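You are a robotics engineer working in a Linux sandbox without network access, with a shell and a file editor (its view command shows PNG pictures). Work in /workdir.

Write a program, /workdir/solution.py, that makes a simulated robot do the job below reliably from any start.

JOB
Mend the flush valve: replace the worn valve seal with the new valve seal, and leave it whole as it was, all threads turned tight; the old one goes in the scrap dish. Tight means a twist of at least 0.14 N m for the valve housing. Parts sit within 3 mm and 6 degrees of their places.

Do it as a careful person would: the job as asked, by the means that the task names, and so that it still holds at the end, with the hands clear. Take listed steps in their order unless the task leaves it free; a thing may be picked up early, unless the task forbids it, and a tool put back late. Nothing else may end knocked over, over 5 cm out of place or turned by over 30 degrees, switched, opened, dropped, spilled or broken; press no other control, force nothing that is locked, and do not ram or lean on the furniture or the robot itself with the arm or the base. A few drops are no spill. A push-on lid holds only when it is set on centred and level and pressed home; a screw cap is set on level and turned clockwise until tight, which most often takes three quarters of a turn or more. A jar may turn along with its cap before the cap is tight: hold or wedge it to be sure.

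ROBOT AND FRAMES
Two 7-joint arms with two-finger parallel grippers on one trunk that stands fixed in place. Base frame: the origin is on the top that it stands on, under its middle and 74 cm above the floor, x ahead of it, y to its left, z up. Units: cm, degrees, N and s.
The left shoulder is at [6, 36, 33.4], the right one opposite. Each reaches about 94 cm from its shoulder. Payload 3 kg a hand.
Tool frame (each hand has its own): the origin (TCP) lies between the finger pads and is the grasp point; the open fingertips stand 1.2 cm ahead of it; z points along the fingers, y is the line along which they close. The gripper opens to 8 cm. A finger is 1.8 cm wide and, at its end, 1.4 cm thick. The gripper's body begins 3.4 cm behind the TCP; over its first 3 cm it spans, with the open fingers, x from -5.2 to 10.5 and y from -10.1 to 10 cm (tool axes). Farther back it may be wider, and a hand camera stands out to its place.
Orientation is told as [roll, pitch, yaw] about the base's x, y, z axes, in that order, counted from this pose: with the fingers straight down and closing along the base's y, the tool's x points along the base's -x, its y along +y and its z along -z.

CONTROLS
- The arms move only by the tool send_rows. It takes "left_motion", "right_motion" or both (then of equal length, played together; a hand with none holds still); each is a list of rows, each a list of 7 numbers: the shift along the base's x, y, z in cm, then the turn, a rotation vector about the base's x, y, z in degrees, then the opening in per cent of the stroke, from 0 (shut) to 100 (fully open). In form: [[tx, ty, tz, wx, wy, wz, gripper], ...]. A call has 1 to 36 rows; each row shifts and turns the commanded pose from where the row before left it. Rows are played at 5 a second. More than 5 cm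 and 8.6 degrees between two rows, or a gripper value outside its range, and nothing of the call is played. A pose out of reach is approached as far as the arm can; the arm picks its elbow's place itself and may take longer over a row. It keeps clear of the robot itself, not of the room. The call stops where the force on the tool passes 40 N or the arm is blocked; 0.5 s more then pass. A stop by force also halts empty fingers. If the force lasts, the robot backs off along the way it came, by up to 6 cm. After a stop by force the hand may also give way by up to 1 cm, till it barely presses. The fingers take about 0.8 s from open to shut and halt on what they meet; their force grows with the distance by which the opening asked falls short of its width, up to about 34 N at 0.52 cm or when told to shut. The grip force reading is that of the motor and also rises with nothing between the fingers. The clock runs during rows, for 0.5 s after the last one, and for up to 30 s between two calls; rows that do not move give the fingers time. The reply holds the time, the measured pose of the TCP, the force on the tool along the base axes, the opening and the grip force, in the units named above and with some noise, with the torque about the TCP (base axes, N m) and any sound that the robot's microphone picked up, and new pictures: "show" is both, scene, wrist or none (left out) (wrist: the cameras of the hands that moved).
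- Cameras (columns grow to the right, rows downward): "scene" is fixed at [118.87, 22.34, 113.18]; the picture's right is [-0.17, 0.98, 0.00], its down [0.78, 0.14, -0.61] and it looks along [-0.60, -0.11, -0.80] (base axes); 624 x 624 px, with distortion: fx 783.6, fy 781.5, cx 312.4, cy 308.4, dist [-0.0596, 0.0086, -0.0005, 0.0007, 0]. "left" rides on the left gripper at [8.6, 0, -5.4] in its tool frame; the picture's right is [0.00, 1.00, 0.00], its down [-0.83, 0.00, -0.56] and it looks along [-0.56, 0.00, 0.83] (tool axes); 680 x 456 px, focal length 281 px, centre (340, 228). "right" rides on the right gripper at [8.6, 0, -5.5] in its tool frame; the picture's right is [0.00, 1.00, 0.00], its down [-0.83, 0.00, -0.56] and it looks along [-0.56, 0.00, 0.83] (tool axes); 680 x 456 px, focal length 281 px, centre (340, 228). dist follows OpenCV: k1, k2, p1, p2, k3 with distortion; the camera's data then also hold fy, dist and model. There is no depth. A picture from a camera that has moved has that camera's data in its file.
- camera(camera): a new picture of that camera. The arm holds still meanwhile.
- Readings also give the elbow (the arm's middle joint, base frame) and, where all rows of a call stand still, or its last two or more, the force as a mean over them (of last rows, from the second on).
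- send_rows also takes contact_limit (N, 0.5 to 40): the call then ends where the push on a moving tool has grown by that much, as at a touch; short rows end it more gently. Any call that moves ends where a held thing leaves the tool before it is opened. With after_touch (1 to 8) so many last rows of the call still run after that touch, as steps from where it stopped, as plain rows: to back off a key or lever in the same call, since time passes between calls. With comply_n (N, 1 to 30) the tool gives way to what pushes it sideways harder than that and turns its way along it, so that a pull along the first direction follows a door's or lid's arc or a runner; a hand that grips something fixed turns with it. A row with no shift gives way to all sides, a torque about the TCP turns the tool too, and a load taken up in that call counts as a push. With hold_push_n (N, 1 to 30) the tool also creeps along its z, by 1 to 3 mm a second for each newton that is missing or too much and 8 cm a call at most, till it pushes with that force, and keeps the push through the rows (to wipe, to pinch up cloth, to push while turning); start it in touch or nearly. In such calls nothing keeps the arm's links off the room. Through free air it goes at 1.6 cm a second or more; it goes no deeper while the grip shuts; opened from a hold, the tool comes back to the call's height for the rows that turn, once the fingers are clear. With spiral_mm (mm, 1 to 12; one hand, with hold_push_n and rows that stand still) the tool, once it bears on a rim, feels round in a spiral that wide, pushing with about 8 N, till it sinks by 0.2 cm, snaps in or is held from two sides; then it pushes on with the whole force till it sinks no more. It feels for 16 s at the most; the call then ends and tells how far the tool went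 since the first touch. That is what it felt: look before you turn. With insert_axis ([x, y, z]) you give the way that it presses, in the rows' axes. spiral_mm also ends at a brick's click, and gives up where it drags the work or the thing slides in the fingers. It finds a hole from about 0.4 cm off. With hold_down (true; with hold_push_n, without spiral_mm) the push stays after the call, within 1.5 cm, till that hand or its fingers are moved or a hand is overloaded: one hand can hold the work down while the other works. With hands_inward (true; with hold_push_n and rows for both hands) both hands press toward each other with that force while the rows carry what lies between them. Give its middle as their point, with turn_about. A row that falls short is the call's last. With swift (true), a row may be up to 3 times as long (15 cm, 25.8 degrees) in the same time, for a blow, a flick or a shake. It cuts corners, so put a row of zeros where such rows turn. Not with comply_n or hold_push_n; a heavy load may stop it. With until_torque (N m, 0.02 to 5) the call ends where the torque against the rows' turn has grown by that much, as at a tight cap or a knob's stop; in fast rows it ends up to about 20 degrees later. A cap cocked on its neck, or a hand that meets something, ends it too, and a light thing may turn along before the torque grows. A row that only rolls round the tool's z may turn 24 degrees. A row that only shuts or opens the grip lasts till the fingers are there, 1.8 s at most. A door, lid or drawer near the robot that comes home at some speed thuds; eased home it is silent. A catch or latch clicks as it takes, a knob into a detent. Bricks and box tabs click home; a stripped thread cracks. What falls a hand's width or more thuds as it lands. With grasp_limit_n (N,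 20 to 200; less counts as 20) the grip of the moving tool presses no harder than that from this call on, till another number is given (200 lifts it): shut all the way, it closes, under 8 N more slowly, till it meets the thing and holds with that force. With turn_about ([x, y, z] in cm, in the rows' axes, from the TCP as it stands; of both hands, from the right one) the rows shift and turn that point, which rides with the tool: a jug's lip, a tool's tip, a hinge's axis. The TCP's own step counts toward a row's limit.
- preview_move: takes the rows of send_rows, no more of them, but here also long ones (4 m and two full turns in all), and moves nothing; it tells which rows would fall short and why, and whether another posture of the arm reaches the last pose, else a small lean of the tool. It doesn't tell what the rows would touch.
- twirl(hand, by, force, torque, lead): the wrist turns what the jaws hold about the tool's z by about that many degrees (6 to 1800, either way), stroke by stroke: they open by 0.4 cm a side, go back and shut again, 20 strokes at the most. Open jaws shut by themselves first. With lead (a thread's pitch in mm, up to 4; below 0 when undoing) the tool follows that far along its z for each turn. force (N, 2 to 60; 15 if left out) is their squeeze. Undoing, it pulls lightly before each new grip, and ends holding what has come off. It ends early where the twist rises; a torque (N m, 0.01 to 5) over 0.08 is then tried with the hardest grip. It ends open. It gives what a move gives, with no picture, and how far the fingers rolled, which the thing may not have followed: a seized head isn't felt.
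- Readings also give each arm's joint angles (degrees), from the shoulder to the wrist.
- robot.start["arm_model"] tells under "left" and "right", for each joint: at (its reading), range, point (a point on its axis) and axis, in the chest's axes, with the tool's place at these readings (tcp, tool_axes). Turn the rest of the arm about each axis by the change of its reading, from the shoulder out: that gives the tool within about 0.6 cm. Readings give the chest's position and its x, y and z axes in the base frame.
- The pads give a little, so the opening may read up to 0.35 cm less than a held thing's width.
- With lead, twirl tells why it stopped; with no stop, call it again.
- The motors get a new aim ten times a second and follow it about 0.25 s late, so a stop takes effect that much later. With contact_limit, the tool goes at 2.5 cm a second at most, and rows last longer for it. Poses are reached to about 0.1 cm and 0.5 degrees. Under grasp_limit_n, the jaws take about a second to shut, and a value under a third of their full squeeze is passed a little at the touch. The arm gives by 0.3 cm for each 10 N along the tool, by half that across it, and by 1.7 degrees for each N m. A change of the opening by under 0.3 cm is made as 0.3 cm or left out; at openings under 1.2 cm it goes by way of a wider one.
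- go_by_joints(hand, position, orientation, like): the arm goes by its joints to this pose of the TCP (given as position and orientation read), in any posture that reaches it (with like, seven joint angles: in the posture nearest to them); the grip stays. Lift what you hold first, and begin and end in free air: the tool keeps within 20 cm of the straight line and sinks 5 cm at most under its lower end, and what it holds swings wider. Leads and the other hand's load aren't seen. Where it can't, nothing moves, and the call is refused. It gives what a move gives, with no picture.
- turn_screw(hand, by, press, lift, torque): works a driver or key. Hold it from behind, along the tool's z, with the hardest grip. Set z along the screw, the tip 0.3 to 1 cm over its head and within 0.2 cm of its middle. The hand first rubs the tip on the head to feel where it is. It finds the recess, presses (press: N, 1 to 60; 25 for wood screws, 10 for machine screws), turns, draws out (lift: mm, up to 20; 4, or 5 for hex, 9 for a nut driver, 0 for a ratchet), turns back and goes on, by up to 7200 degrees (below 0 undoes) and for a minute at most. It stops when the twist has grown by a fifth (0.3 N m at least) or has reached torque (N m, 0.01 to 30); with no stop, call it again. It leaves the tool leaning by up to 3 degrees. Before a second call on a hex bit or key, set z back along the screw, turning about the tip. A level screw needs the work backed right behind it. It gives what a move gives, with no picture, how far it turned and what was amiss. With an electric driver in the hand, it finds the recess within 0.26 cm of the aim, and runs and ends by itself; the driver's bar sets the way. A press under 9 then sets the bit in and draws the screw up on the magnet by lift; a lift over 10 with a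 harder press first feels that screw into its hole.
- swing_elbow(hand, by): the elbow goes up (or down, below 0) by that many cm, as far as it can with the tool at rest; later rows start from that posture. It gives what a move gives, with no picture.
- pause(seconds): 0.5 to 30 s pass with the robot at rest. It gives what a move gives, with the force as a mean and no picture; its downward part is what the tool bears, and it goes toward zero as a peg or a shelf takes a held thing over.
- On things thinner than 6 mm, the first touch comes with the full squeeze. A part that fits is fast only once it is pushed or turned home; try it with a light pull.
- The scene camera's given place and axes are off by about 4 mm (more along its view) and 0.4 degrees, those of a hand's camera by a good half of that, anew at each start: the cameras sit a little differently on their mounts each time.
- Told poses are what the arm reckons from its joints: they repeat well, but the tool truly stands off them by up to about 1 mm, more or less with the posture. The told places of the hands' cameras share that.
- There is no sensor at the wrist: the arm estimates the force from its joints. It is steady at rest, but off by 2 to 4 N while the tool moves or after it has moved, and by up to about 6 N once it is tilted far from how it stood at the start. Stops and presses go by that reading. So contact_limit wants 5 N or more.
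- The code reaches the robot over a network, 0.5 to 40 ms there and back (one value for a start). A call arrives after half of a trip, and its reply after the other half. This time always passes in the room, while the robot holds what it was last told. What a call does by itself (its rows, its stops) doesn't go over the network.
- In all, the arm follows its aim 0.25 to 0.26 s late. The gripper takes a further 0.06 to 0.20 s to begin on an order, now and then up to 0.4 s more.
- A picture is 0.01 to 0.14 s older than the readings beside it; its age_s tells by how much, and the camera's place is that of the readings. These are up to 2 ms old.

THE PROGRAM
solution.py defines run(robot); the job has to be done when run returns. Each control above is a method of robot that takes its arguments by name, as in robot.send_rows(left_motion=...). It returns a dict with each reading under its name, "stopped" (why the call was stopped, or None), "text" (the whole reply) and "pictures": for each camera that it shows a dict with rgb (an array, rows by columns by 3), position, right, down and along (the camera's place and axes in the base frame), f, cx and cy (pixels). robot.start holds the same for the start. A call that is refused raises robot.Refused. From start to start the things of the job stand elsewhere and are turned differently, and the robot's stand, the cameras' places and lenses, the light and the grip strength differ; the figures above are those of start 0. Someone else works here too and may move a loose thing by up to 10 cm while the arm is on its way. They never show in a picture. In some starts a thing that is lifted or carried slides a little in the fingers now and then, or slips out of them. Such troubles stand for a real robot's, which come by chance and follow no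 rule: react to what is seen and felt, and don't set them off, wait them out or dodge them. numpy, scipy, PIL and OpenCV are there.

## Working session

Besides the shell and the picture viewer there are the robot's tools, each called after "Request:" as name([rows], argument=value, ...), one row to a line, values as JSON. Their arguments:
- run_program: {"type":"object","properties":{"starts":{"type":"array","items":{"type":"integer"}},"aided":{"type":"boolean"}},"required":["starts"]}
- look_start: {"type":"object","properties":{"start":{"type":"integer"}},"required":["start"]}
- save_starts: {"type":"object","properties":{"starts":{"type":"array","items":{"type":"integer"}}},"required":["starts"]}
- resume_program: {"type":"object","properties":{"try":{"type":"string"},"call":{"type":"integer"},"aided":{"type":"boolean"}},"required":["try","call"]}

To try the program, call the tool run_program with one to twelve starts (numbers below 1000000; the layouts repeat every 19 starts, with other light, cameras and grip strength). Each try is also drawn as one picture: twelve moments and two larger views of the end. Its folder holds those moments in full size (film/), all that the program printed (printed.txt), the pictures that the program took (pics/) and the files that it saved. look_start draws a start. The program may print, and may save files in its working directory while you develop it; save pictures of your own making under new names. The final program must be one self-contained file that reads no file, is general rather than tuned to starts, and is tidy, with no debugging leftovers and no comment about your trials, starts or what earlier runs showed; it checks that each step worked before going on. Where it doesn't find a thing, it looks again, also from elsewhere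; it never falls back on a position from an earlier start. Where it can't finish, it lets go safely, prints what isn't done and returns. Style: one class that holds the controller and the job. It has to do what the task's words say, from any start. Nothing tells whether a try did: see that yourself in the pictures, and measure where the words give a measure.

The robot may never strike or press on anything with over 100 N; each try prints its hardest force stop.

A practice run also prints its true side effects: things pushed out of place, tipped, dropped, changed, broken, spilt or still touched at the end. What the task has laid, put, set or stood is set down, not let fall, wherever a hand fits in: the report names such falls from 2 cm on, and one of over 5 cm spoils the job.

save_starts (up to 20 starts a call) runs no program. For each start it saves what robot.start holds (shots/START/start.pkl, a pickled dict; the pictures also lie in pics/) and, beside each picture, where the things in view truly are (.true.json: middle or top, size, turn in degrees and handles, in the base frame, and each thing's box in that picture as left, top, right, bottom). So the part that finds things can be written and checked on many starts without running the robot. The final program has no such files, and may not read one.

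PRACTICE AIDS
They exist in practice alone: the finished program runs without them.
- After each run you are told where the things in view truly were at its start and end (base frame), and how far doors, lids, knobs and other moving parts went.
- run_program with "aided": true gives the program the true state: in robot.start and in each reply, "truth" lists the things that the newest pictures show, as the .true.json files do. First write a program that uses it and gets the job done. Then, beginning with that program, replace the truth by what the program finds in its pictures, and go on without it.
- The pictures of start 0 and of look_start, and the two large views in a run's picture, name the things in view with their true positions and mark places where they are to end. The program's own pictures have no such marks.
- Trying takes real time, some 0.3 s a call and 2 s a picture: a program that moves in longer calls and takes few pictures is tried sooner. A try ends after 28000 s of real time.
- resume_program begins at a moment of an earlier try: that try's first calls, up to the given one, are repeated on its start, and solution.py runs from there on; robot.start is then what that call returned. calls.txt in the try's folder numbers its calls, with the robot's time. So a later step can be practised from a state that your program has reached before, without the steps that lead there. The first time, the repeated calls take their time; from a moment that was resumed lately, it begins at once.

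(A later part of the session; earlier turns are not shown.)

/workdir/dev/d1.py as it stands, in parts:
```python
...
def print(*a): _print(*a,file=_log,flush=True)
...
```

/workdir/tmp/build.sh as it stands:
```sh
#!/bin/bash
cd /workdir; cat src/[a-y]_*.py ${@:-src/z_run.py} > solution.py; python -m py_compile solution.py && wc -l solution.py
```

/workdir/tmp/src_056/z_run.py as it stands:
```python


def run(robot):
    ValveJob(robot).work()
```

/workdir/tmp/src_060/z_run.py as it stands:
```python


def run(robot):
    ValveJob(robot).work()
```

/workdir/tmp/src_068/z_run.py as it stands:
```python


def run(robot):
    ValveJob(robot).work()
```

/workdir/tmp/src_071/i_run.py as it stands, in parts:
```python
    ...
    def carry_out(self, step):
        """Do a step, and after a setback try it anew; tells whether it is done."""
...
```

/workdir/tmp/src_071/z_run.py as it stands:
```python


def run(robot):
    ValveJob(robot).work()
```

Request:
run_program(starts=[154,141,142,143,144,145,146,147,149,150])

```text
start 154: the program ran to its end; ended at 944 s after 577 calls; force stops 1, the hardest at 40 N; side effects: none; picture: runs/072_start154/film.png
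truly, at the start (base frame, cm): valve base middle [9.1, 18.9, 6.9], turned -55.0 degrees; new valve seal middle [22.7, 36.3, 1.1], turned -78.0 degrees; valve housing middle [9.1, 18.9, 7.3], turned -55.0 degrees; flush button middle [9.1, 18.9, 13.4], turned -55.0 degrees; scrap dish top [19.9, -15.8, 0.4], turned 70.0 degrees; valve leaflet middle [45.5, -0.9, 13.3], turned -76.0 degrees; spares tray middle [22.7, 36.3, 0.6], turned -78.0 degrees; yellow t-shirt middle [40.9, 65.0, 4.2], its own corners (two of the hem, then the upper outer ends) [[40.8, 72.3, 0.5], [42.3, 65.0, 0.5], [31.5, 59.6, 0.5], [49.4, 69.9, 0.5]], the middle of its top edge [40.0, 57.0, 1.1], 19% lying open; small washing basket middle [41.0, 65.0, 4.3], turned -180.0 degrees; scrap dish middle [19.9, -15.8, 1.1], turned -110.0 degrees
truly, at the end (base frame, cm): valve base middle [10.7, 17.2, 6.9], turned -56.0 degrees; valve housing middle [10.7, 17.2, 7.3], turned -56.0 degrees; flush button middle [10.7, 17.2, 13.4], turned -56.0 degrees; worn valve seal middle [20.7, -15.2, 1.1], turned 38.0 degrees; scrap dish top [20.2, -16.0, 0.4], turned 69.0 degrees; yellow t-shirt middle [40.9, 65.0, 4.2], its own corners (two of the hem, then the upper outer ends) [[40.8, 72.3, 0.5], [42.3, 65.0, 0.5], [31.5, 59.6, 0.5], [49.4, 69.9, 0.5]], the middle of its top edge [40.0, 57.0, 1.1], 19% lying open
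The flush valve is mended.

start 141: the program ran to its end; ended at 734 s after 498 calls; force stops 0; side effects: none; picture: runs/072_start141/film.png
truly, at the start (base frame, cm): valve base middle [53.0, 8.9, 6.9], turned 95.0 degrees; new valve seal middle [23.6, -14.9, 1.1], turned 40.0 degrees; valve housing middle [53.0, 8.9, 7.3], turned 95.0 degrees; flush button middle [53.0, 8.9, 13.4], turned 95.0 degrees; scrap dish top [62.5, 26.8, 0.4], turned -123.0 degrees; scrap dish middle [62.5, 26.8, 1.1], turned 57.0 degrees; valve leaflet middle [25.0, 19.5, 13.3], turned 32.0 degrees; spares tray middle [23.6, -14.9, 0.6], turned 40.0 degrees
truly, at the end (base frame, cm): valve base middle [53.0, 8.7, 6.9], turned 94.0 degrees; valve housing middle [53.0, 8.7, 7.3], turned 93.0 degrees; flush button middle [53.0, 8.7, 13.4], turned 95.0 degrees
The flush valve is mended.

start 142: the program ran to its end; ended at 823 s after 536 calls; force stops 0; side effects: none; picture: runs/072_start142/film.png
truly, at the start (base frame, cm): valve base middle [35.6, 3.6, 6.9], turned 17.0 degrees; new valve seal middle [11.2, -18.6, 1.1], turned 8.0 degrees; valve housing middle [35.6, 3.6, 7.3], turned 17.0 degrees; flush button middle [35.6, 3.6, 13.4], turned 17.0 degrees; scrap dish top [51.7, 19.3, 0.4], turned -142.0 degrees; scrap dish middle [51.7, 19.3, 1.1], turned 38.0 degrees; valve leaflet middle [23.7, 24.0, 13.3], turned 59.0 degrees
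truly, at the end (base frame, cm): valve base middle [35.5, 3.5, 6.9], turned 17.0 degrees; new valve seal middle [35.4, 3.6, 4.1], turned 46.0 degrees; valve plunger middle [35.4, 3.5, 8.0], turned 33.0 degrees; valve float middle [35.4, 3.5, 6.6], turned 31.0 degrees; valve housing middle [35.5, 3.5, 7.3], turned 14.0 degrees; flush button middle [35.5, 3.5, 13.4], turned 17.0 degrees; worn valve seal middle [51.6, 19.9, 1.1], turned -32.0 degrees; scrap dish top [51.4, 19.1, 0.4], turned -141.0 degrees
The flush valve is mended.

start 143: the program ran to its end; ended at 748 s after 476 calls; force stops 0; side effects: none; picture: runs/072_start143/film.png
truly, at the start (base frame, cm): valve base middle [40.9, 5.9, 6.9], turned 38.0 degrees; new valve seal middle [13.7, -9.4, 1.1], turned 8.0 degrees; valve housing middle [40.9, 5.9, 7.3], turned 38.0 degrees; flush button middle [40.9, 5.9, 13.4], turned 38.0 degrees; scrap dish top [56.1, 25.9, 0.4], turned -115.0 degrees; valve leaflet middle [32.0, 32.0, 13.3], turned 41.0 degrees; scrap dish middle [56.1, 25.9, 1.1], turned 65.0 degrees
truly, at the end (base frame, cm): valve base middle [42.6, 6.1, 6.9], turned 29.0 degrees; new valve seal middle [42.6, 6.0, 4.1], turned -155.0 degrees; valve plunger middle [42.5, 6.0, 8.0], turned 48.0 degrees; valve float middle [42.5, 6.0, 6.6], turned 48.0 degrees; valve housing middle [42.6, 6.1, 7.3], turned 29.0 degrees; flush button middle [42.6, 6.1, 13.4], turned 29.0 degrees; worn valve seal middle [57.1, 26.1, 1.1], turned -8.0 degrees; scrap dish top [56.2, 26.3, 0.4], turned -115.0 degrees
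The flush valve is mended.

start 144: the program ran to its end; ended at 707 s after 468 calls; force stops 0; side effects: none; picture: runs/072_start144/film.png
truly, at the start (base frame, cm): valve base middle [52.6, -14.5, 6.9], turned 105.0 degrees; new valve seal middle [45.1, -35.7, 1.1], turned 99.0 degrees; valve housing middle [52.6, -14.5, 7.3], turned 105.0 degrees; flush button middle [52.6, -14.5, 13.4], turned 105.0 degrees; scrap dish top [43.6, 16.0, 0.4], turned -109.0 degrees; scrap dish middle [43.6, 16.0, 1.1], turned 71.0 degrees; spares tray middle [45.1, -35.7, 0.6], turned 99.0 degrees; yellow t-shirt middle [24.0, -59.9, 4.2], its own corners (two of the hem, then the upper outer ends) [[24.1, -67.3, 0.5], [22.7, -60.0, 0.5], [33.4, -54.6, 0.5], [15.6, -64.9, 0.5]], the middle of its top edge [25.0, -52.0, 1.1], 19% lying open; valve leaflet middle [21.8, -3.8, 13.3], turned 93.0 degrees; small washing basket middle [24.0, -60.0, 4.3], turned 0.0 degrees
truly, at the end (base frame, cm): valve base middle [52.1, -14.6, 6.9], turned 91.0 degrees; new valve seal middle [52.2, -14.6, 4.1], turned 100.0 degrees; valve plunger middle [52.1, -14.5, 8.0], turned 45.0 degrees; valve float middle [52.0, -14.5, 6.6], turned 45.0 degrees; valve housing middle [52.1, -14.6, 7.3], turned 89.0 degrees; flush button middle [52.1, -14.6, 13.4], turned 91.0 degrees; worn valve seal middle [44.1, 14.6, 1.1], turned -106.0 degrees; scrap dish top [43.7, 16.1, 0.4], turned -108.0 degrees; yellow t-shirt middle [24.0, -59.9, 4.2], its own corners (two of the hem, then the upper outer ends) [[24.1, -67.3, 0.5], [22.7, -60.0, 0.5], [33.4, -54.6, 0.5], [15.6, -64.9, 0.5]], the middle of its top edge [25.0, -52.0, 1.1], 19% lying open; small washing basket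 middle [24.0, -60.0, 4.3], turned 0.0 degrees
The flush valve is mended.

start 145: the program ran to its end; ended at 787 s after 515 calls; force stops 0; side effects: none; picture: runs/072_start145/film.png
truly, at the start (base frame, cm): valve base middle [38.9, 10.3, 6.9], turned 6.0 degrees; new valve seal middle [18.7, -14.6, 1.1], turned 71.0 degrees; valve housing middle [38.9, 10.3, 7.3], turned 6.0 degrees; flush button middle [38.9, 10.3, 13.4], turned 6.0 degrees; scrap dish top [60.2, 26.5, 0.4], turned -113.0 degrees; scrap dish middle [60.2, 26.5, 1.1], turned 67.0 degrees; valve leaflet middle [23.2, 24.0, 13.3], turned 43.0 degrees
truly, at the end (base frame, cm): valve base middle [41.2, 10.3, 6.9], turned 6.0 degrees; valve housing middle [41.2, 10.3, 7.3], turned 5.0 degrees; flush button middle [41.2, 10.3, 13.4], turned 7.0 degrees; worn valve seal middle [59.8, 27.3, 1.1], turned 18.0 degrees; scrap dish top [59.8, 26.5, 0.4], turned -112.0 degrees
The flush valve is mended.

start 146: the program ran to its end; ended at 712 s after 489 calls; force stops 0; side effects: none; picture: runs/072_start146/film.png
truly, at the start (base frame, cm): valve base middle [44.1, 1.4, 6.9], turned 61.0 degrees; new valve seal middle [11.4, -17.5, 1.1], turned 13.0 degrees; valve housing middle [44.1, 1.4, 7.3], turned 61.0 degrees; flush button middle [44.1, 1.4, 13.4], turned 61.0 degrees; scrap dish top [54.5, 16.8, 0.4], turned -115.0 degrees; scrap dish middle [54.5, 16.8, 1.1], turned 65.0 degrees; valve leaflet middle [22.8, 19.1, 13.3], turned 60.0 degrees
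truly, at the end (base frame, cm): valve base middle [45.1, 1.2, 6.9], turned 50.0 degrees; valve housing middle [45.1, 1.2, 7.3], turned 50.0 degrees; flush button middle [45.1, 1.2, 13.4], turned 49.0 degrees; worn valve seal middle [55.3, 17.2, 1.1], turned 57.0 degrees; scrap dish top [54.8, 16.7, 0.4], turned -116.0 degrees
The flush valve is mended.

start 147: the program ran to its end; ended at 706 s after 474 calls; force stops 0; side effects: none; picture: runs/072_start147/film.png
truly, at the start (base frame, cm): valve base middle [48.3, -7.7, 6.9], turned 98.0 degrees; new valve seal middle [53.0, -37.9, 1.1], turned 119.0 degrees; valve housing middle [48.3, -7.7, 7.3], turned 98.0 degrees; flush button middle [48.3, -7.7, 13.4], turned 98.0 degrees; scrap dish top [20.5, 3.2, 0.4], turned -41.0 degrees; spares tray middle [53.0, -37.9, 0.6], turned 119.0 degrees; yellow t-shirt middle [59.4, -67.8, 4.2], its own corners (two of the hem, then the upper outer ends) [[64.6, -72.9, 0.5], [58.5, -68.8, 0.5], [62.2, -57.4, 0.5], [56.9, -77.3, 0.5]], the middle of its top edge [54.4, -61.5, 1.1], 19% lying open; valve leaflet middle [19.1, -23.1, 13.3], turned 135.0 degrees; small washing basket middle [59.4, -67.9, 4.3], turned 45.0 degrees
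truly, at the end (base frame, cm): valve base middle [48.8, -7.2, 6.9], turned 84.0 degrees; new valve seal middle [48.8, -7.1, 4.1], turned 141.0 degrees; valve plunger middle [48.7, -7.2, 8.0], turned 81.0 degrees; valve float middle [48.7, -7.2, 6.6], turned 82.0 degrees; valve housing middle [48.8, -7.2, 7.3], turned 82.0 degrees; flush button middle [48.8, -7.2, 13.4], turned 84.0 degrees; worn valve seal middle [20.4, 4.3, 1.1], turned -68.0 degrees; scrap dish top [20.2, 3.1, 0.4], turned -41.0 degrees
The flush valve is mended.

start 149: the program ran to its end; ended at 736 s after 489 calls; force stops 0; side effects: none; picture: runs/072_start149/film.png
truly, at the start (base frame, cm): valve base middle [49.8, -15.3, 6.9], turned 46.0 degrees; new valve seal middle [39.6, -35.2, 1.1], turned 62.0 degrees; valve housing middle [49.8, -15.3, 7.3], turned 46.0 degrees; flush button middle [49.8, -15.3, 13.4], turned 46.0 degrees; scrap dish top [46.8, 24.8, 0.4], turned -105.0 degrees; spares tray middle [39.6, -35.2, 0.6], turned 62.0 degrees; scrap dish middle [46.8, 24.8, 1.1], turned 75.0 degrees; valve leaflet middle [22.7, 5.3, 13.3], turned 97.0 degrees
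truly, at the end (base frame, cm): valve base middle [51.4, -15.6, 6.9], turned 30.0 degrees; valve housing middle [51.4, -15.6, 7.3], turned 29.0 degrees; flush button middle [51.4, -15.6, 13.4], turned 32.0 degrees; worn valve seal middle [47.9, 25.6, 1.1], turned 24.0 degrees; scrap dish top [47.2, 24.7, 0.4], turned -105.0 degrees; yellow t-shirt middle [24.0, -59.9, 4.2], its own corners (two of the hem, then the upper outer ends) [[24.1, -67.3, 0.5], [22.7, -60.0, 0.5], [33.4, -54.6, 0.5], [15.6, -64.9, 0.5]], the middle of its top edge [25.0, -52.0, 1.1], 19% lying open; small washing basket middle [24.0, -60.0, 4.3], turned 0.0 degrees
The flush valve is mended.

start 150: the program ran to its end; ended at 844 s after 556 calls; force stops 0; side effects: none; picture: runs/072_start150/film.png
truly, at the start (base frame, cm): valve base middle [53.2, 8.1, 6.9], turned 98.0 degrees; new valve seal middle [25.0, -13.0, 1.1], turned 33.0 degrees; valve housing middle [53.2, 8.1, 7.3], turned 98.0 degrees; flush button middle [53.2, 8.1, 13.4], turned 98.0 degrees; scrap dish top [62.8, 29.4, 0.4], turned -147.0 degrees; scrap dish middle [62.8, 29.4, 1.1], turned 33.0 degrees; valve leaflet middle [24.7, 20.6, 13.3], turned 30.0 degrees
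truly, at the end (base frame, cm): valve base middle [53.2, 7.9, 6.9], turned 97.0 degrees; new valve seal middle [53.2, 7.8, 4.1], turned 120.0 degrees; valve housing middle [53.2, 7.9, 7.3], turned 96.0 degrees; flush button middle [53.2, 7.9, 13.4], turned 95.0 degrees; worn valve seal middle [63.0, 30.4, 1.1], turned 123.0 degrees; scrap dish top [62.4, 29.4, 0.4], turned -145.0 degrees
Setback: the plunger has slid in the fingers
The flush valve is mended.
```

```bash
cd /workdir; cmp solution.py tmp/final_071.py && cmp solution.py runs/072_start141/solution.py && echo "solution.py is the tested file"; for s in 154 141 142 143 144 145 146 147 149 150; do echo "$s: $(cat runs/072_start$s/printed.txt | tr '\n' '|')"; done; grep -v "send_rows$\|camera$\|preview_move$\|go_by_joints$" runs/072_start154/calls.txt | head; python - <<'E'
import glob,cv2,numpy as np
ims=[]
for s in (154,141,145,146,149,150):
    f=sorted(glob.glob(f'runs/072_start{s}/film/*'))
    print(s,[x.split('/')[-1] for x in f][-4:])
E
```

```text
solution.py is the tested file
154: The flush valve is mended.|
141: The flush valve is mended.|
142: The flush valve is mended.|
143: The flush valve is mended.|
144: The flush valve is mended.|
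145: The flush valve is mended.|
146: The flush valve is mended.|
147: The flush valve is mended.|
149: The flush valve is mended.|
150: Setback: the plunger has slid in the fingers|The flush valve is mended.|
154 ['08_526s.png', '09_725s.png', '10_806s.png', '11_944s.png']
141 ['08_394s.png', '09_486s.png', '10_670s.png', '11_734s.png']
145 ['08_413s.png', '09_510s.png', '10_699s.png', '11_787s.png']
146 ['08_359s.png', '09_443s.png', '10_616s.png', '11_712s.png']
149 ['08_410s.png', '09_506s.png', '10_693s.png', '11_736s.png']
150 ['08_477s.png', '09_596s.png', '10_775s.png', '11_844s.png']
```

View /workdir/runs/072_start141/film.png

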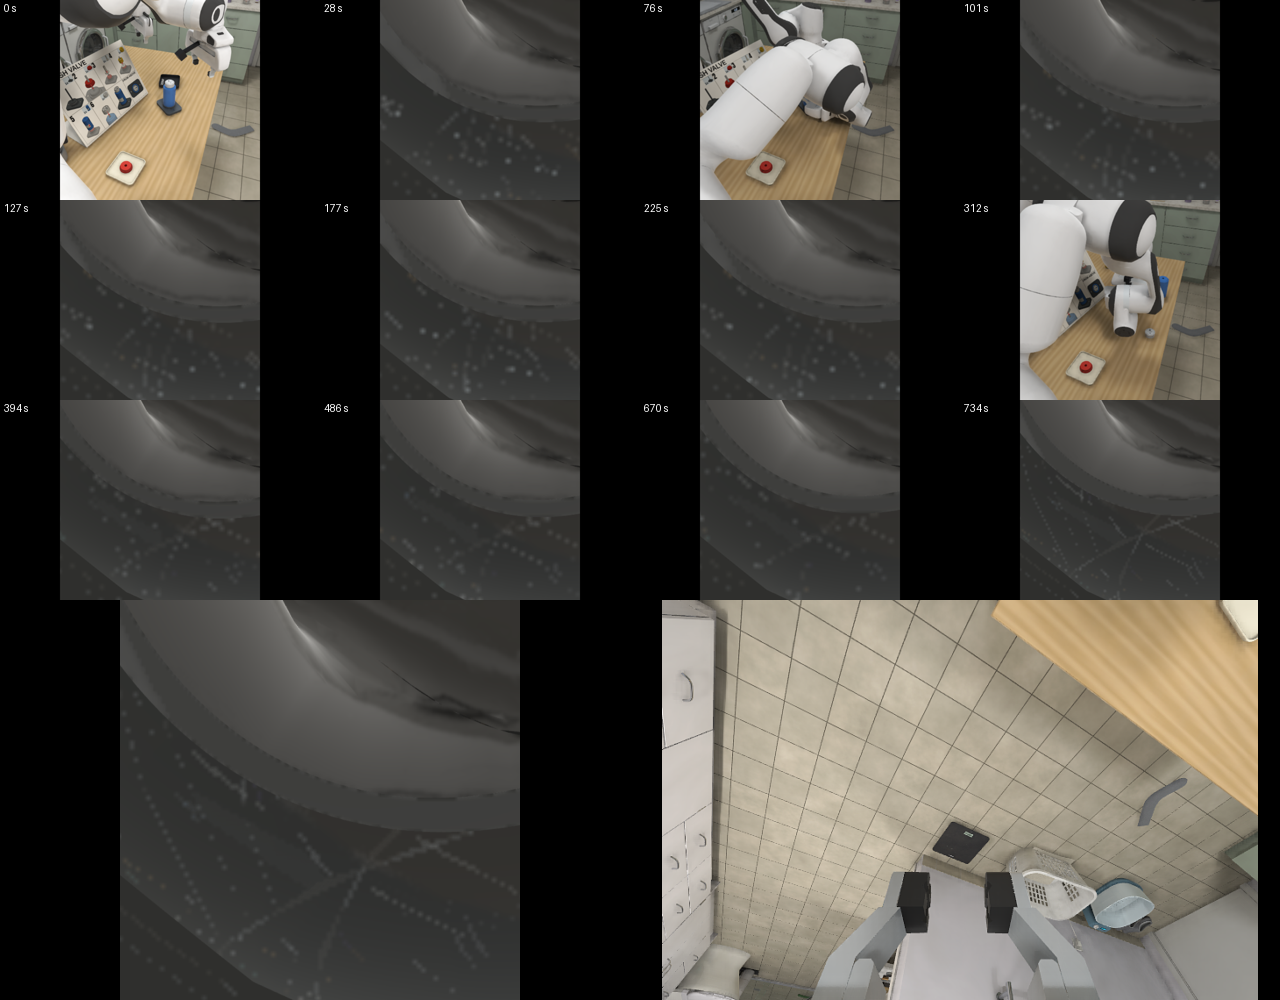

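```bash
cd /workdir && python - <<'E'
import glob,cv2,numpy as np
rows=[]
def sheet(s,lo,hi,n):
    fs=sorted(f for f in glob.glob(f'runs/072_start{s}/pics/*.png') if 'scene' not in f)
    return fs[int(len(fs)*lo):int(len(fs)*hi)]
ims=[]
fs=sheet(141,.44,.82,0)
for f in fs:
    im=cv2.resize(cv2.imread(f),(272,182)); cv2.putText(im,'141 '+f.split('/')[-1][:5],(3,14),0,.5,(0,0,255),1); ims.append(im)
while len(ims)%7: ims.append(ims[0]*0)
for s in (154,145,146,149):
    fs=sorted(f for f in glob.glob(f'runs/072_start{s}/pics/*.png') if 'scene' not in f)
    def score(f):
        h=cv2.cvtColor(cv2.imread(f),cv2.COLOR_BGR2HSV)[60:330,230:450]; y=((h[...,0]>18)&(h[...,0]<32)&(h[...,1]>170)).sum(); r=(((h[...,0]<6)|(h[...,0]>174))&(h[...,1]>140)).sum(); return min(y,r)
    good=[f for f in fs[len(fs)//2:] if score(f)>120][-7:]
    for f in good:
        im=cv2.resize(cv2.imread(f),(272,182)); cv2.putText(im,f'{s} '+f.split('/')[-1][:5],(3,14),0,.5,(0,0,255),1); ims.append(im)
    while len(ims)%7: ims.append(ims[0]*0)
cv2.imwrite('tmp/m.png',np.vstack([np.hstack(ims[i:i+7]) for i in range(0,len(ims),7)]))
E
cat > dev/p8.py <<'E'
def main(j):
    j.label_side=-90+37; j.skews=[]; j.refits=0
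    rl=j.read_label
    def read(view,axis): rl(view,axis); print('  skew',j.skews,j.refits)
    j.read_label=read
    print('DONE',j.carry_out(j.fit_housing)); j.robot.camera(camera='scene'); print('END',j.tr('housing'),j.tr('valve'))
E
```

```text
(no output)
```

View /workdir/tmp/m.png

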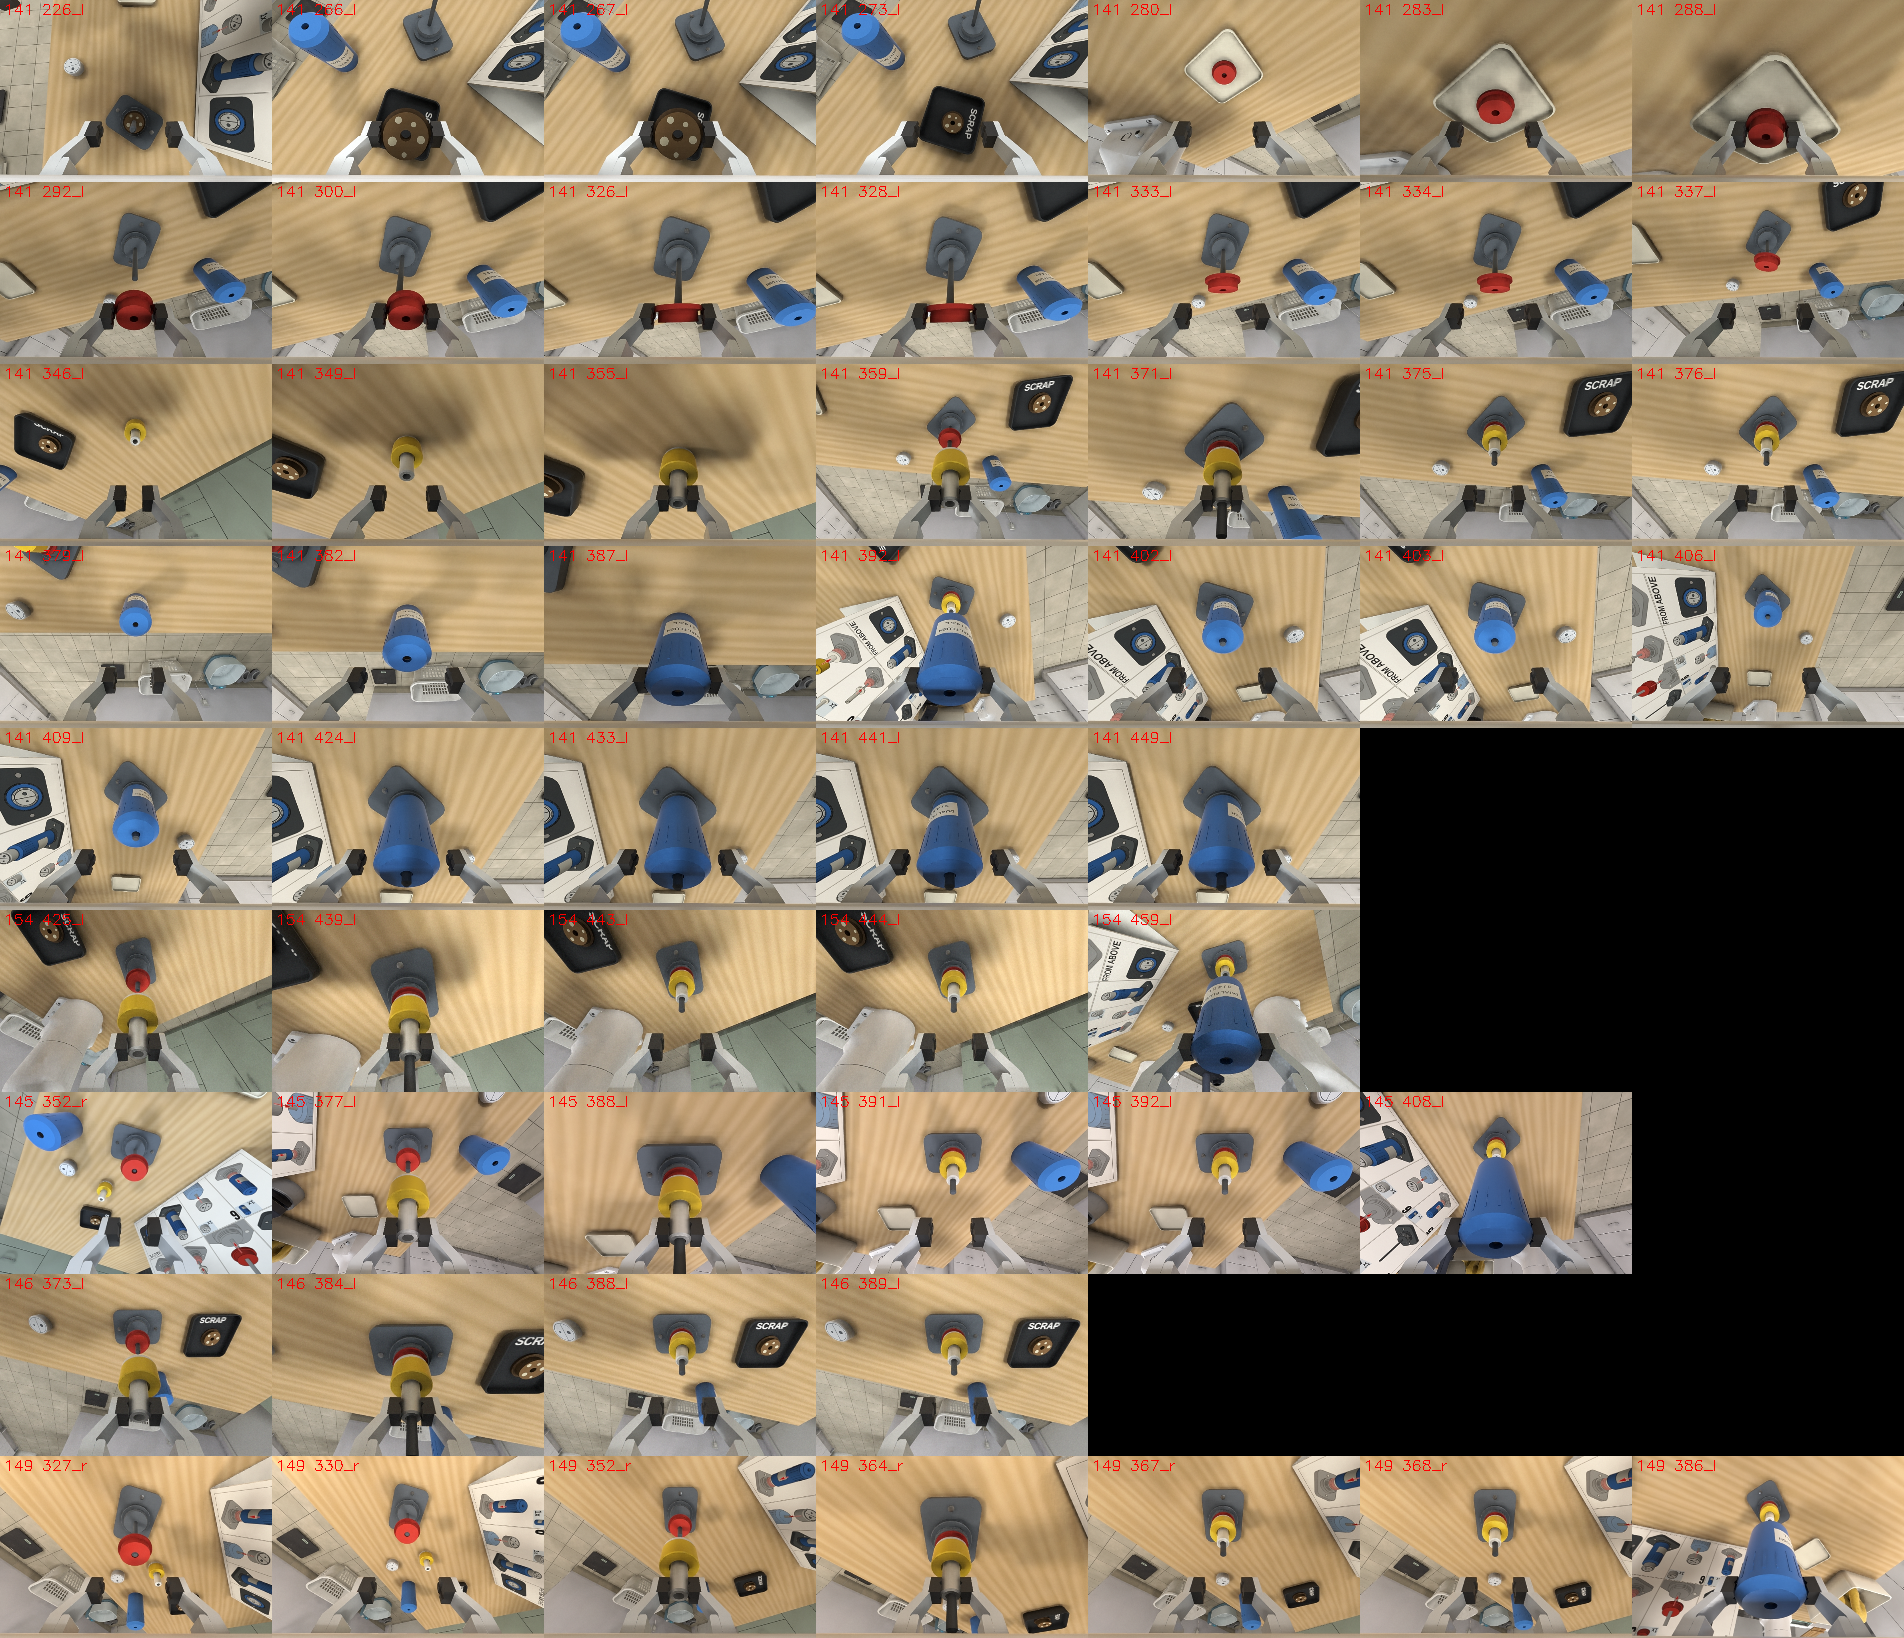

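```bash
cd /workdir && tmp/build.sh dev/d1.py dev/p8.py
```

```text
2103 solution.py
```

Request:
resume_program(try="058_start111", call=352, aided=true)

```text
start 111: the program ran to its end; ended at 819 s after 205 calls; force stops 0; side effects: none; picture: runs/073_start111/film.png
truly, at the start (base frame, cm): valve base middle [49.8, -15.3, 6.9], turned 46.0 degrees; new valve seal middle [39.6, -35.1, 1.1], turned 62.0 degrees; valve housing middle [49.8, -15.3, 7.3], turned 46.0 degrees; flush button middle [49.8, -15.3, 13.4], turned 46.0 degrees; scrap dish top [46.8, 24.8, 0.4], turned -105.0 degrees; scrap dish middle [46.8, 24.8, 1.1], turned 75.0 degrees; spares tray middle [39.6, -35.1, 0.6], turned 62.0 degrees
truly, at the end (base frame, cm): valve base middle [50.5, -16.2, 6.9], turned 45.0 degrees; valve housing middle [50.5, -16.2, 7.3], turned 82.0 degrees; flush button middle [63.0, -0.3, 1.0], turned 60.0 degrees; worn valve seal middle [47.4, 25.2, 1.1], turned 24.0 degrees; scrap dish top [47.1, 24.7, 0.4], turned -105.0 degrees; spares tray middle [39.6, -35.1, 0.6], turned 62.0 degrees; valve leaflet middle [22.7, 5.3, 13.3], turned 97.0 degrees; yellow t-shirt middle [24.1, -59.9, 4.2], its own corners (two of the hem, then the upper outer ends) [[24.1, -67.3, 0.5], [22.7, -60.0, 0.5], [33.4, -54.6, 0.5], [15.6, -64.9, 0.5]], the middle of its top edge [25.0, -52.0, 1.1], 19% lying open; small washing basket middle [24.0, -60.0, 4.3], turned 0.0 degrees
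```

```bash
cd /workdir && cp tmp/final_071.py solution.py && rm -f log.txt; d=$(ls -d runs/*_start111 | tail -1); echo $d; grep "stroke\|skew\|END\|Setback\|DONE" $d/log.txt | grep -v "^   \." | cut -c1-130; cmp solution.py runs/072_start141/solution.py && echo "tested file restored"
```

```text
runs/073_start111
  skew [] 0
  stroke -96.0 22 along -0.7 screwed 95 housing (array([ 50.1, -15.6,   2.7]), -34.0, 0)
  skew [np.float64(-38.50015950548641)] 0
  stroke -96.0 22 along 0.0 screwed 191 housing (array([ 50.2, -15.6,   2.7]), -131.0, 0)
  skew [np.float64(-38.50015950548641), np.float64(-39.22815072625872)] 1
  stroke 96.0 8 along 0.5 screwed 96 housing (array([ 50.4, -15.7,   2.7]), -35.0, 0)
  skew [np.float64(-38.50015950548641), np.float64(-39.22815072625872)] 1
  stroke 96.0 8 along 0.3 screwed 0 housing (array([ 50.3, -15.6,   2.8]), 61.0, 0)
  skew [np.float64(-38.50015950548641), np.float64(-39.22815072625872), np.float64(-37.29060773502215)] 1
  stroke 96.0 8 along 0.5 screwed -95 housing (array([ 50.2, -15.7,   2.8]), 157.0, 0)
  skew [] 1
  stroke -96.0 22 along 1.1 screwed 97 housing (array([ 50.5, -16.1,   2.7]), 6.0, 0)
  skew [] 1
  stroke -96.0 22 along -0.2 screwed 193 housing (array([ 50.6, -16.2,   2.7]), -90.0, 0)
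  skew [np.float64(1.8226099335018375)] 1
  stroke -96.0 22 along 0.1 screwed 289 housing (array([ 50.4, -16.2,   2.6]), 174.0, 0)
  skew [np.float64(1.8226099335018375), np.float64(1.8862970406590307)] 1
  stroke -96.0 22 along -0.1 screwed 385 housing (array([ 50.6, -16.3,   2.5]), 77.0, 0)
  skew [np.float64(1.8226099335018375), np.float64(1.8862970406590307)] 1
  stroke -96.0 22 along -0.3 screwed 481 housing (array([ 50.4, -16.3,   2.4]), -19.0, 0)
  skew [np.float64(1.8226099335018375), np.float64(1.8862970406590307)] 1
  stroke -96.0 22 along -0.1 screwed 577 housing (array([ 50.4, -16.2,   2.3]), -115.0, 0)
  skew [np.float64(1.8226099335018375), np.float64(1.8862970406590307), np.float64(0.6999975845117206)] 1
  stroke -96.0 22 along 0.1 screwed 673 housing (array([ 50.5, -16.1,   2.3]), 149.0, 0)
  skew [np.float64(1.8226099335018375), np.float64(1.8862970406590307), np.float64(0.6999975845117206), np.float64(1.9135337628327
  stroke -37.34952912510482 22 along -0.3 screwed 710 housing (array([ 50.5, -16.2,   2.2]), 112.0, 0)
  skew [np.float64(1.8226099335018375), np.float64(1.8862970406590307), np.float64(0.6999975845117206), np.float64(1.9135337628327
  stroke -30.0 22 along -18.2 screwed 722 housing (array([ 50.5, -16.2,   2.2]), 82.0, 0)
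DONE True
END (array([ 50.5, -16.2,   2.2]), 82.0, 0) (array([ 50.5, -16.2,   0. ]), 45.0, 0)
tested file restored
```

```bash
cd /workdir && cmp solution.py runs/072_start141/solution.py && python -m py_compile solution.py && echo "solution.py is the tested file"; grep -nE "open\(|pickle|truth|start[0-9]" solution.py; tail -3 solution.py
```

```text
solution.py is the tested file

def run(robot):
    ValveJob(robot).work()
```

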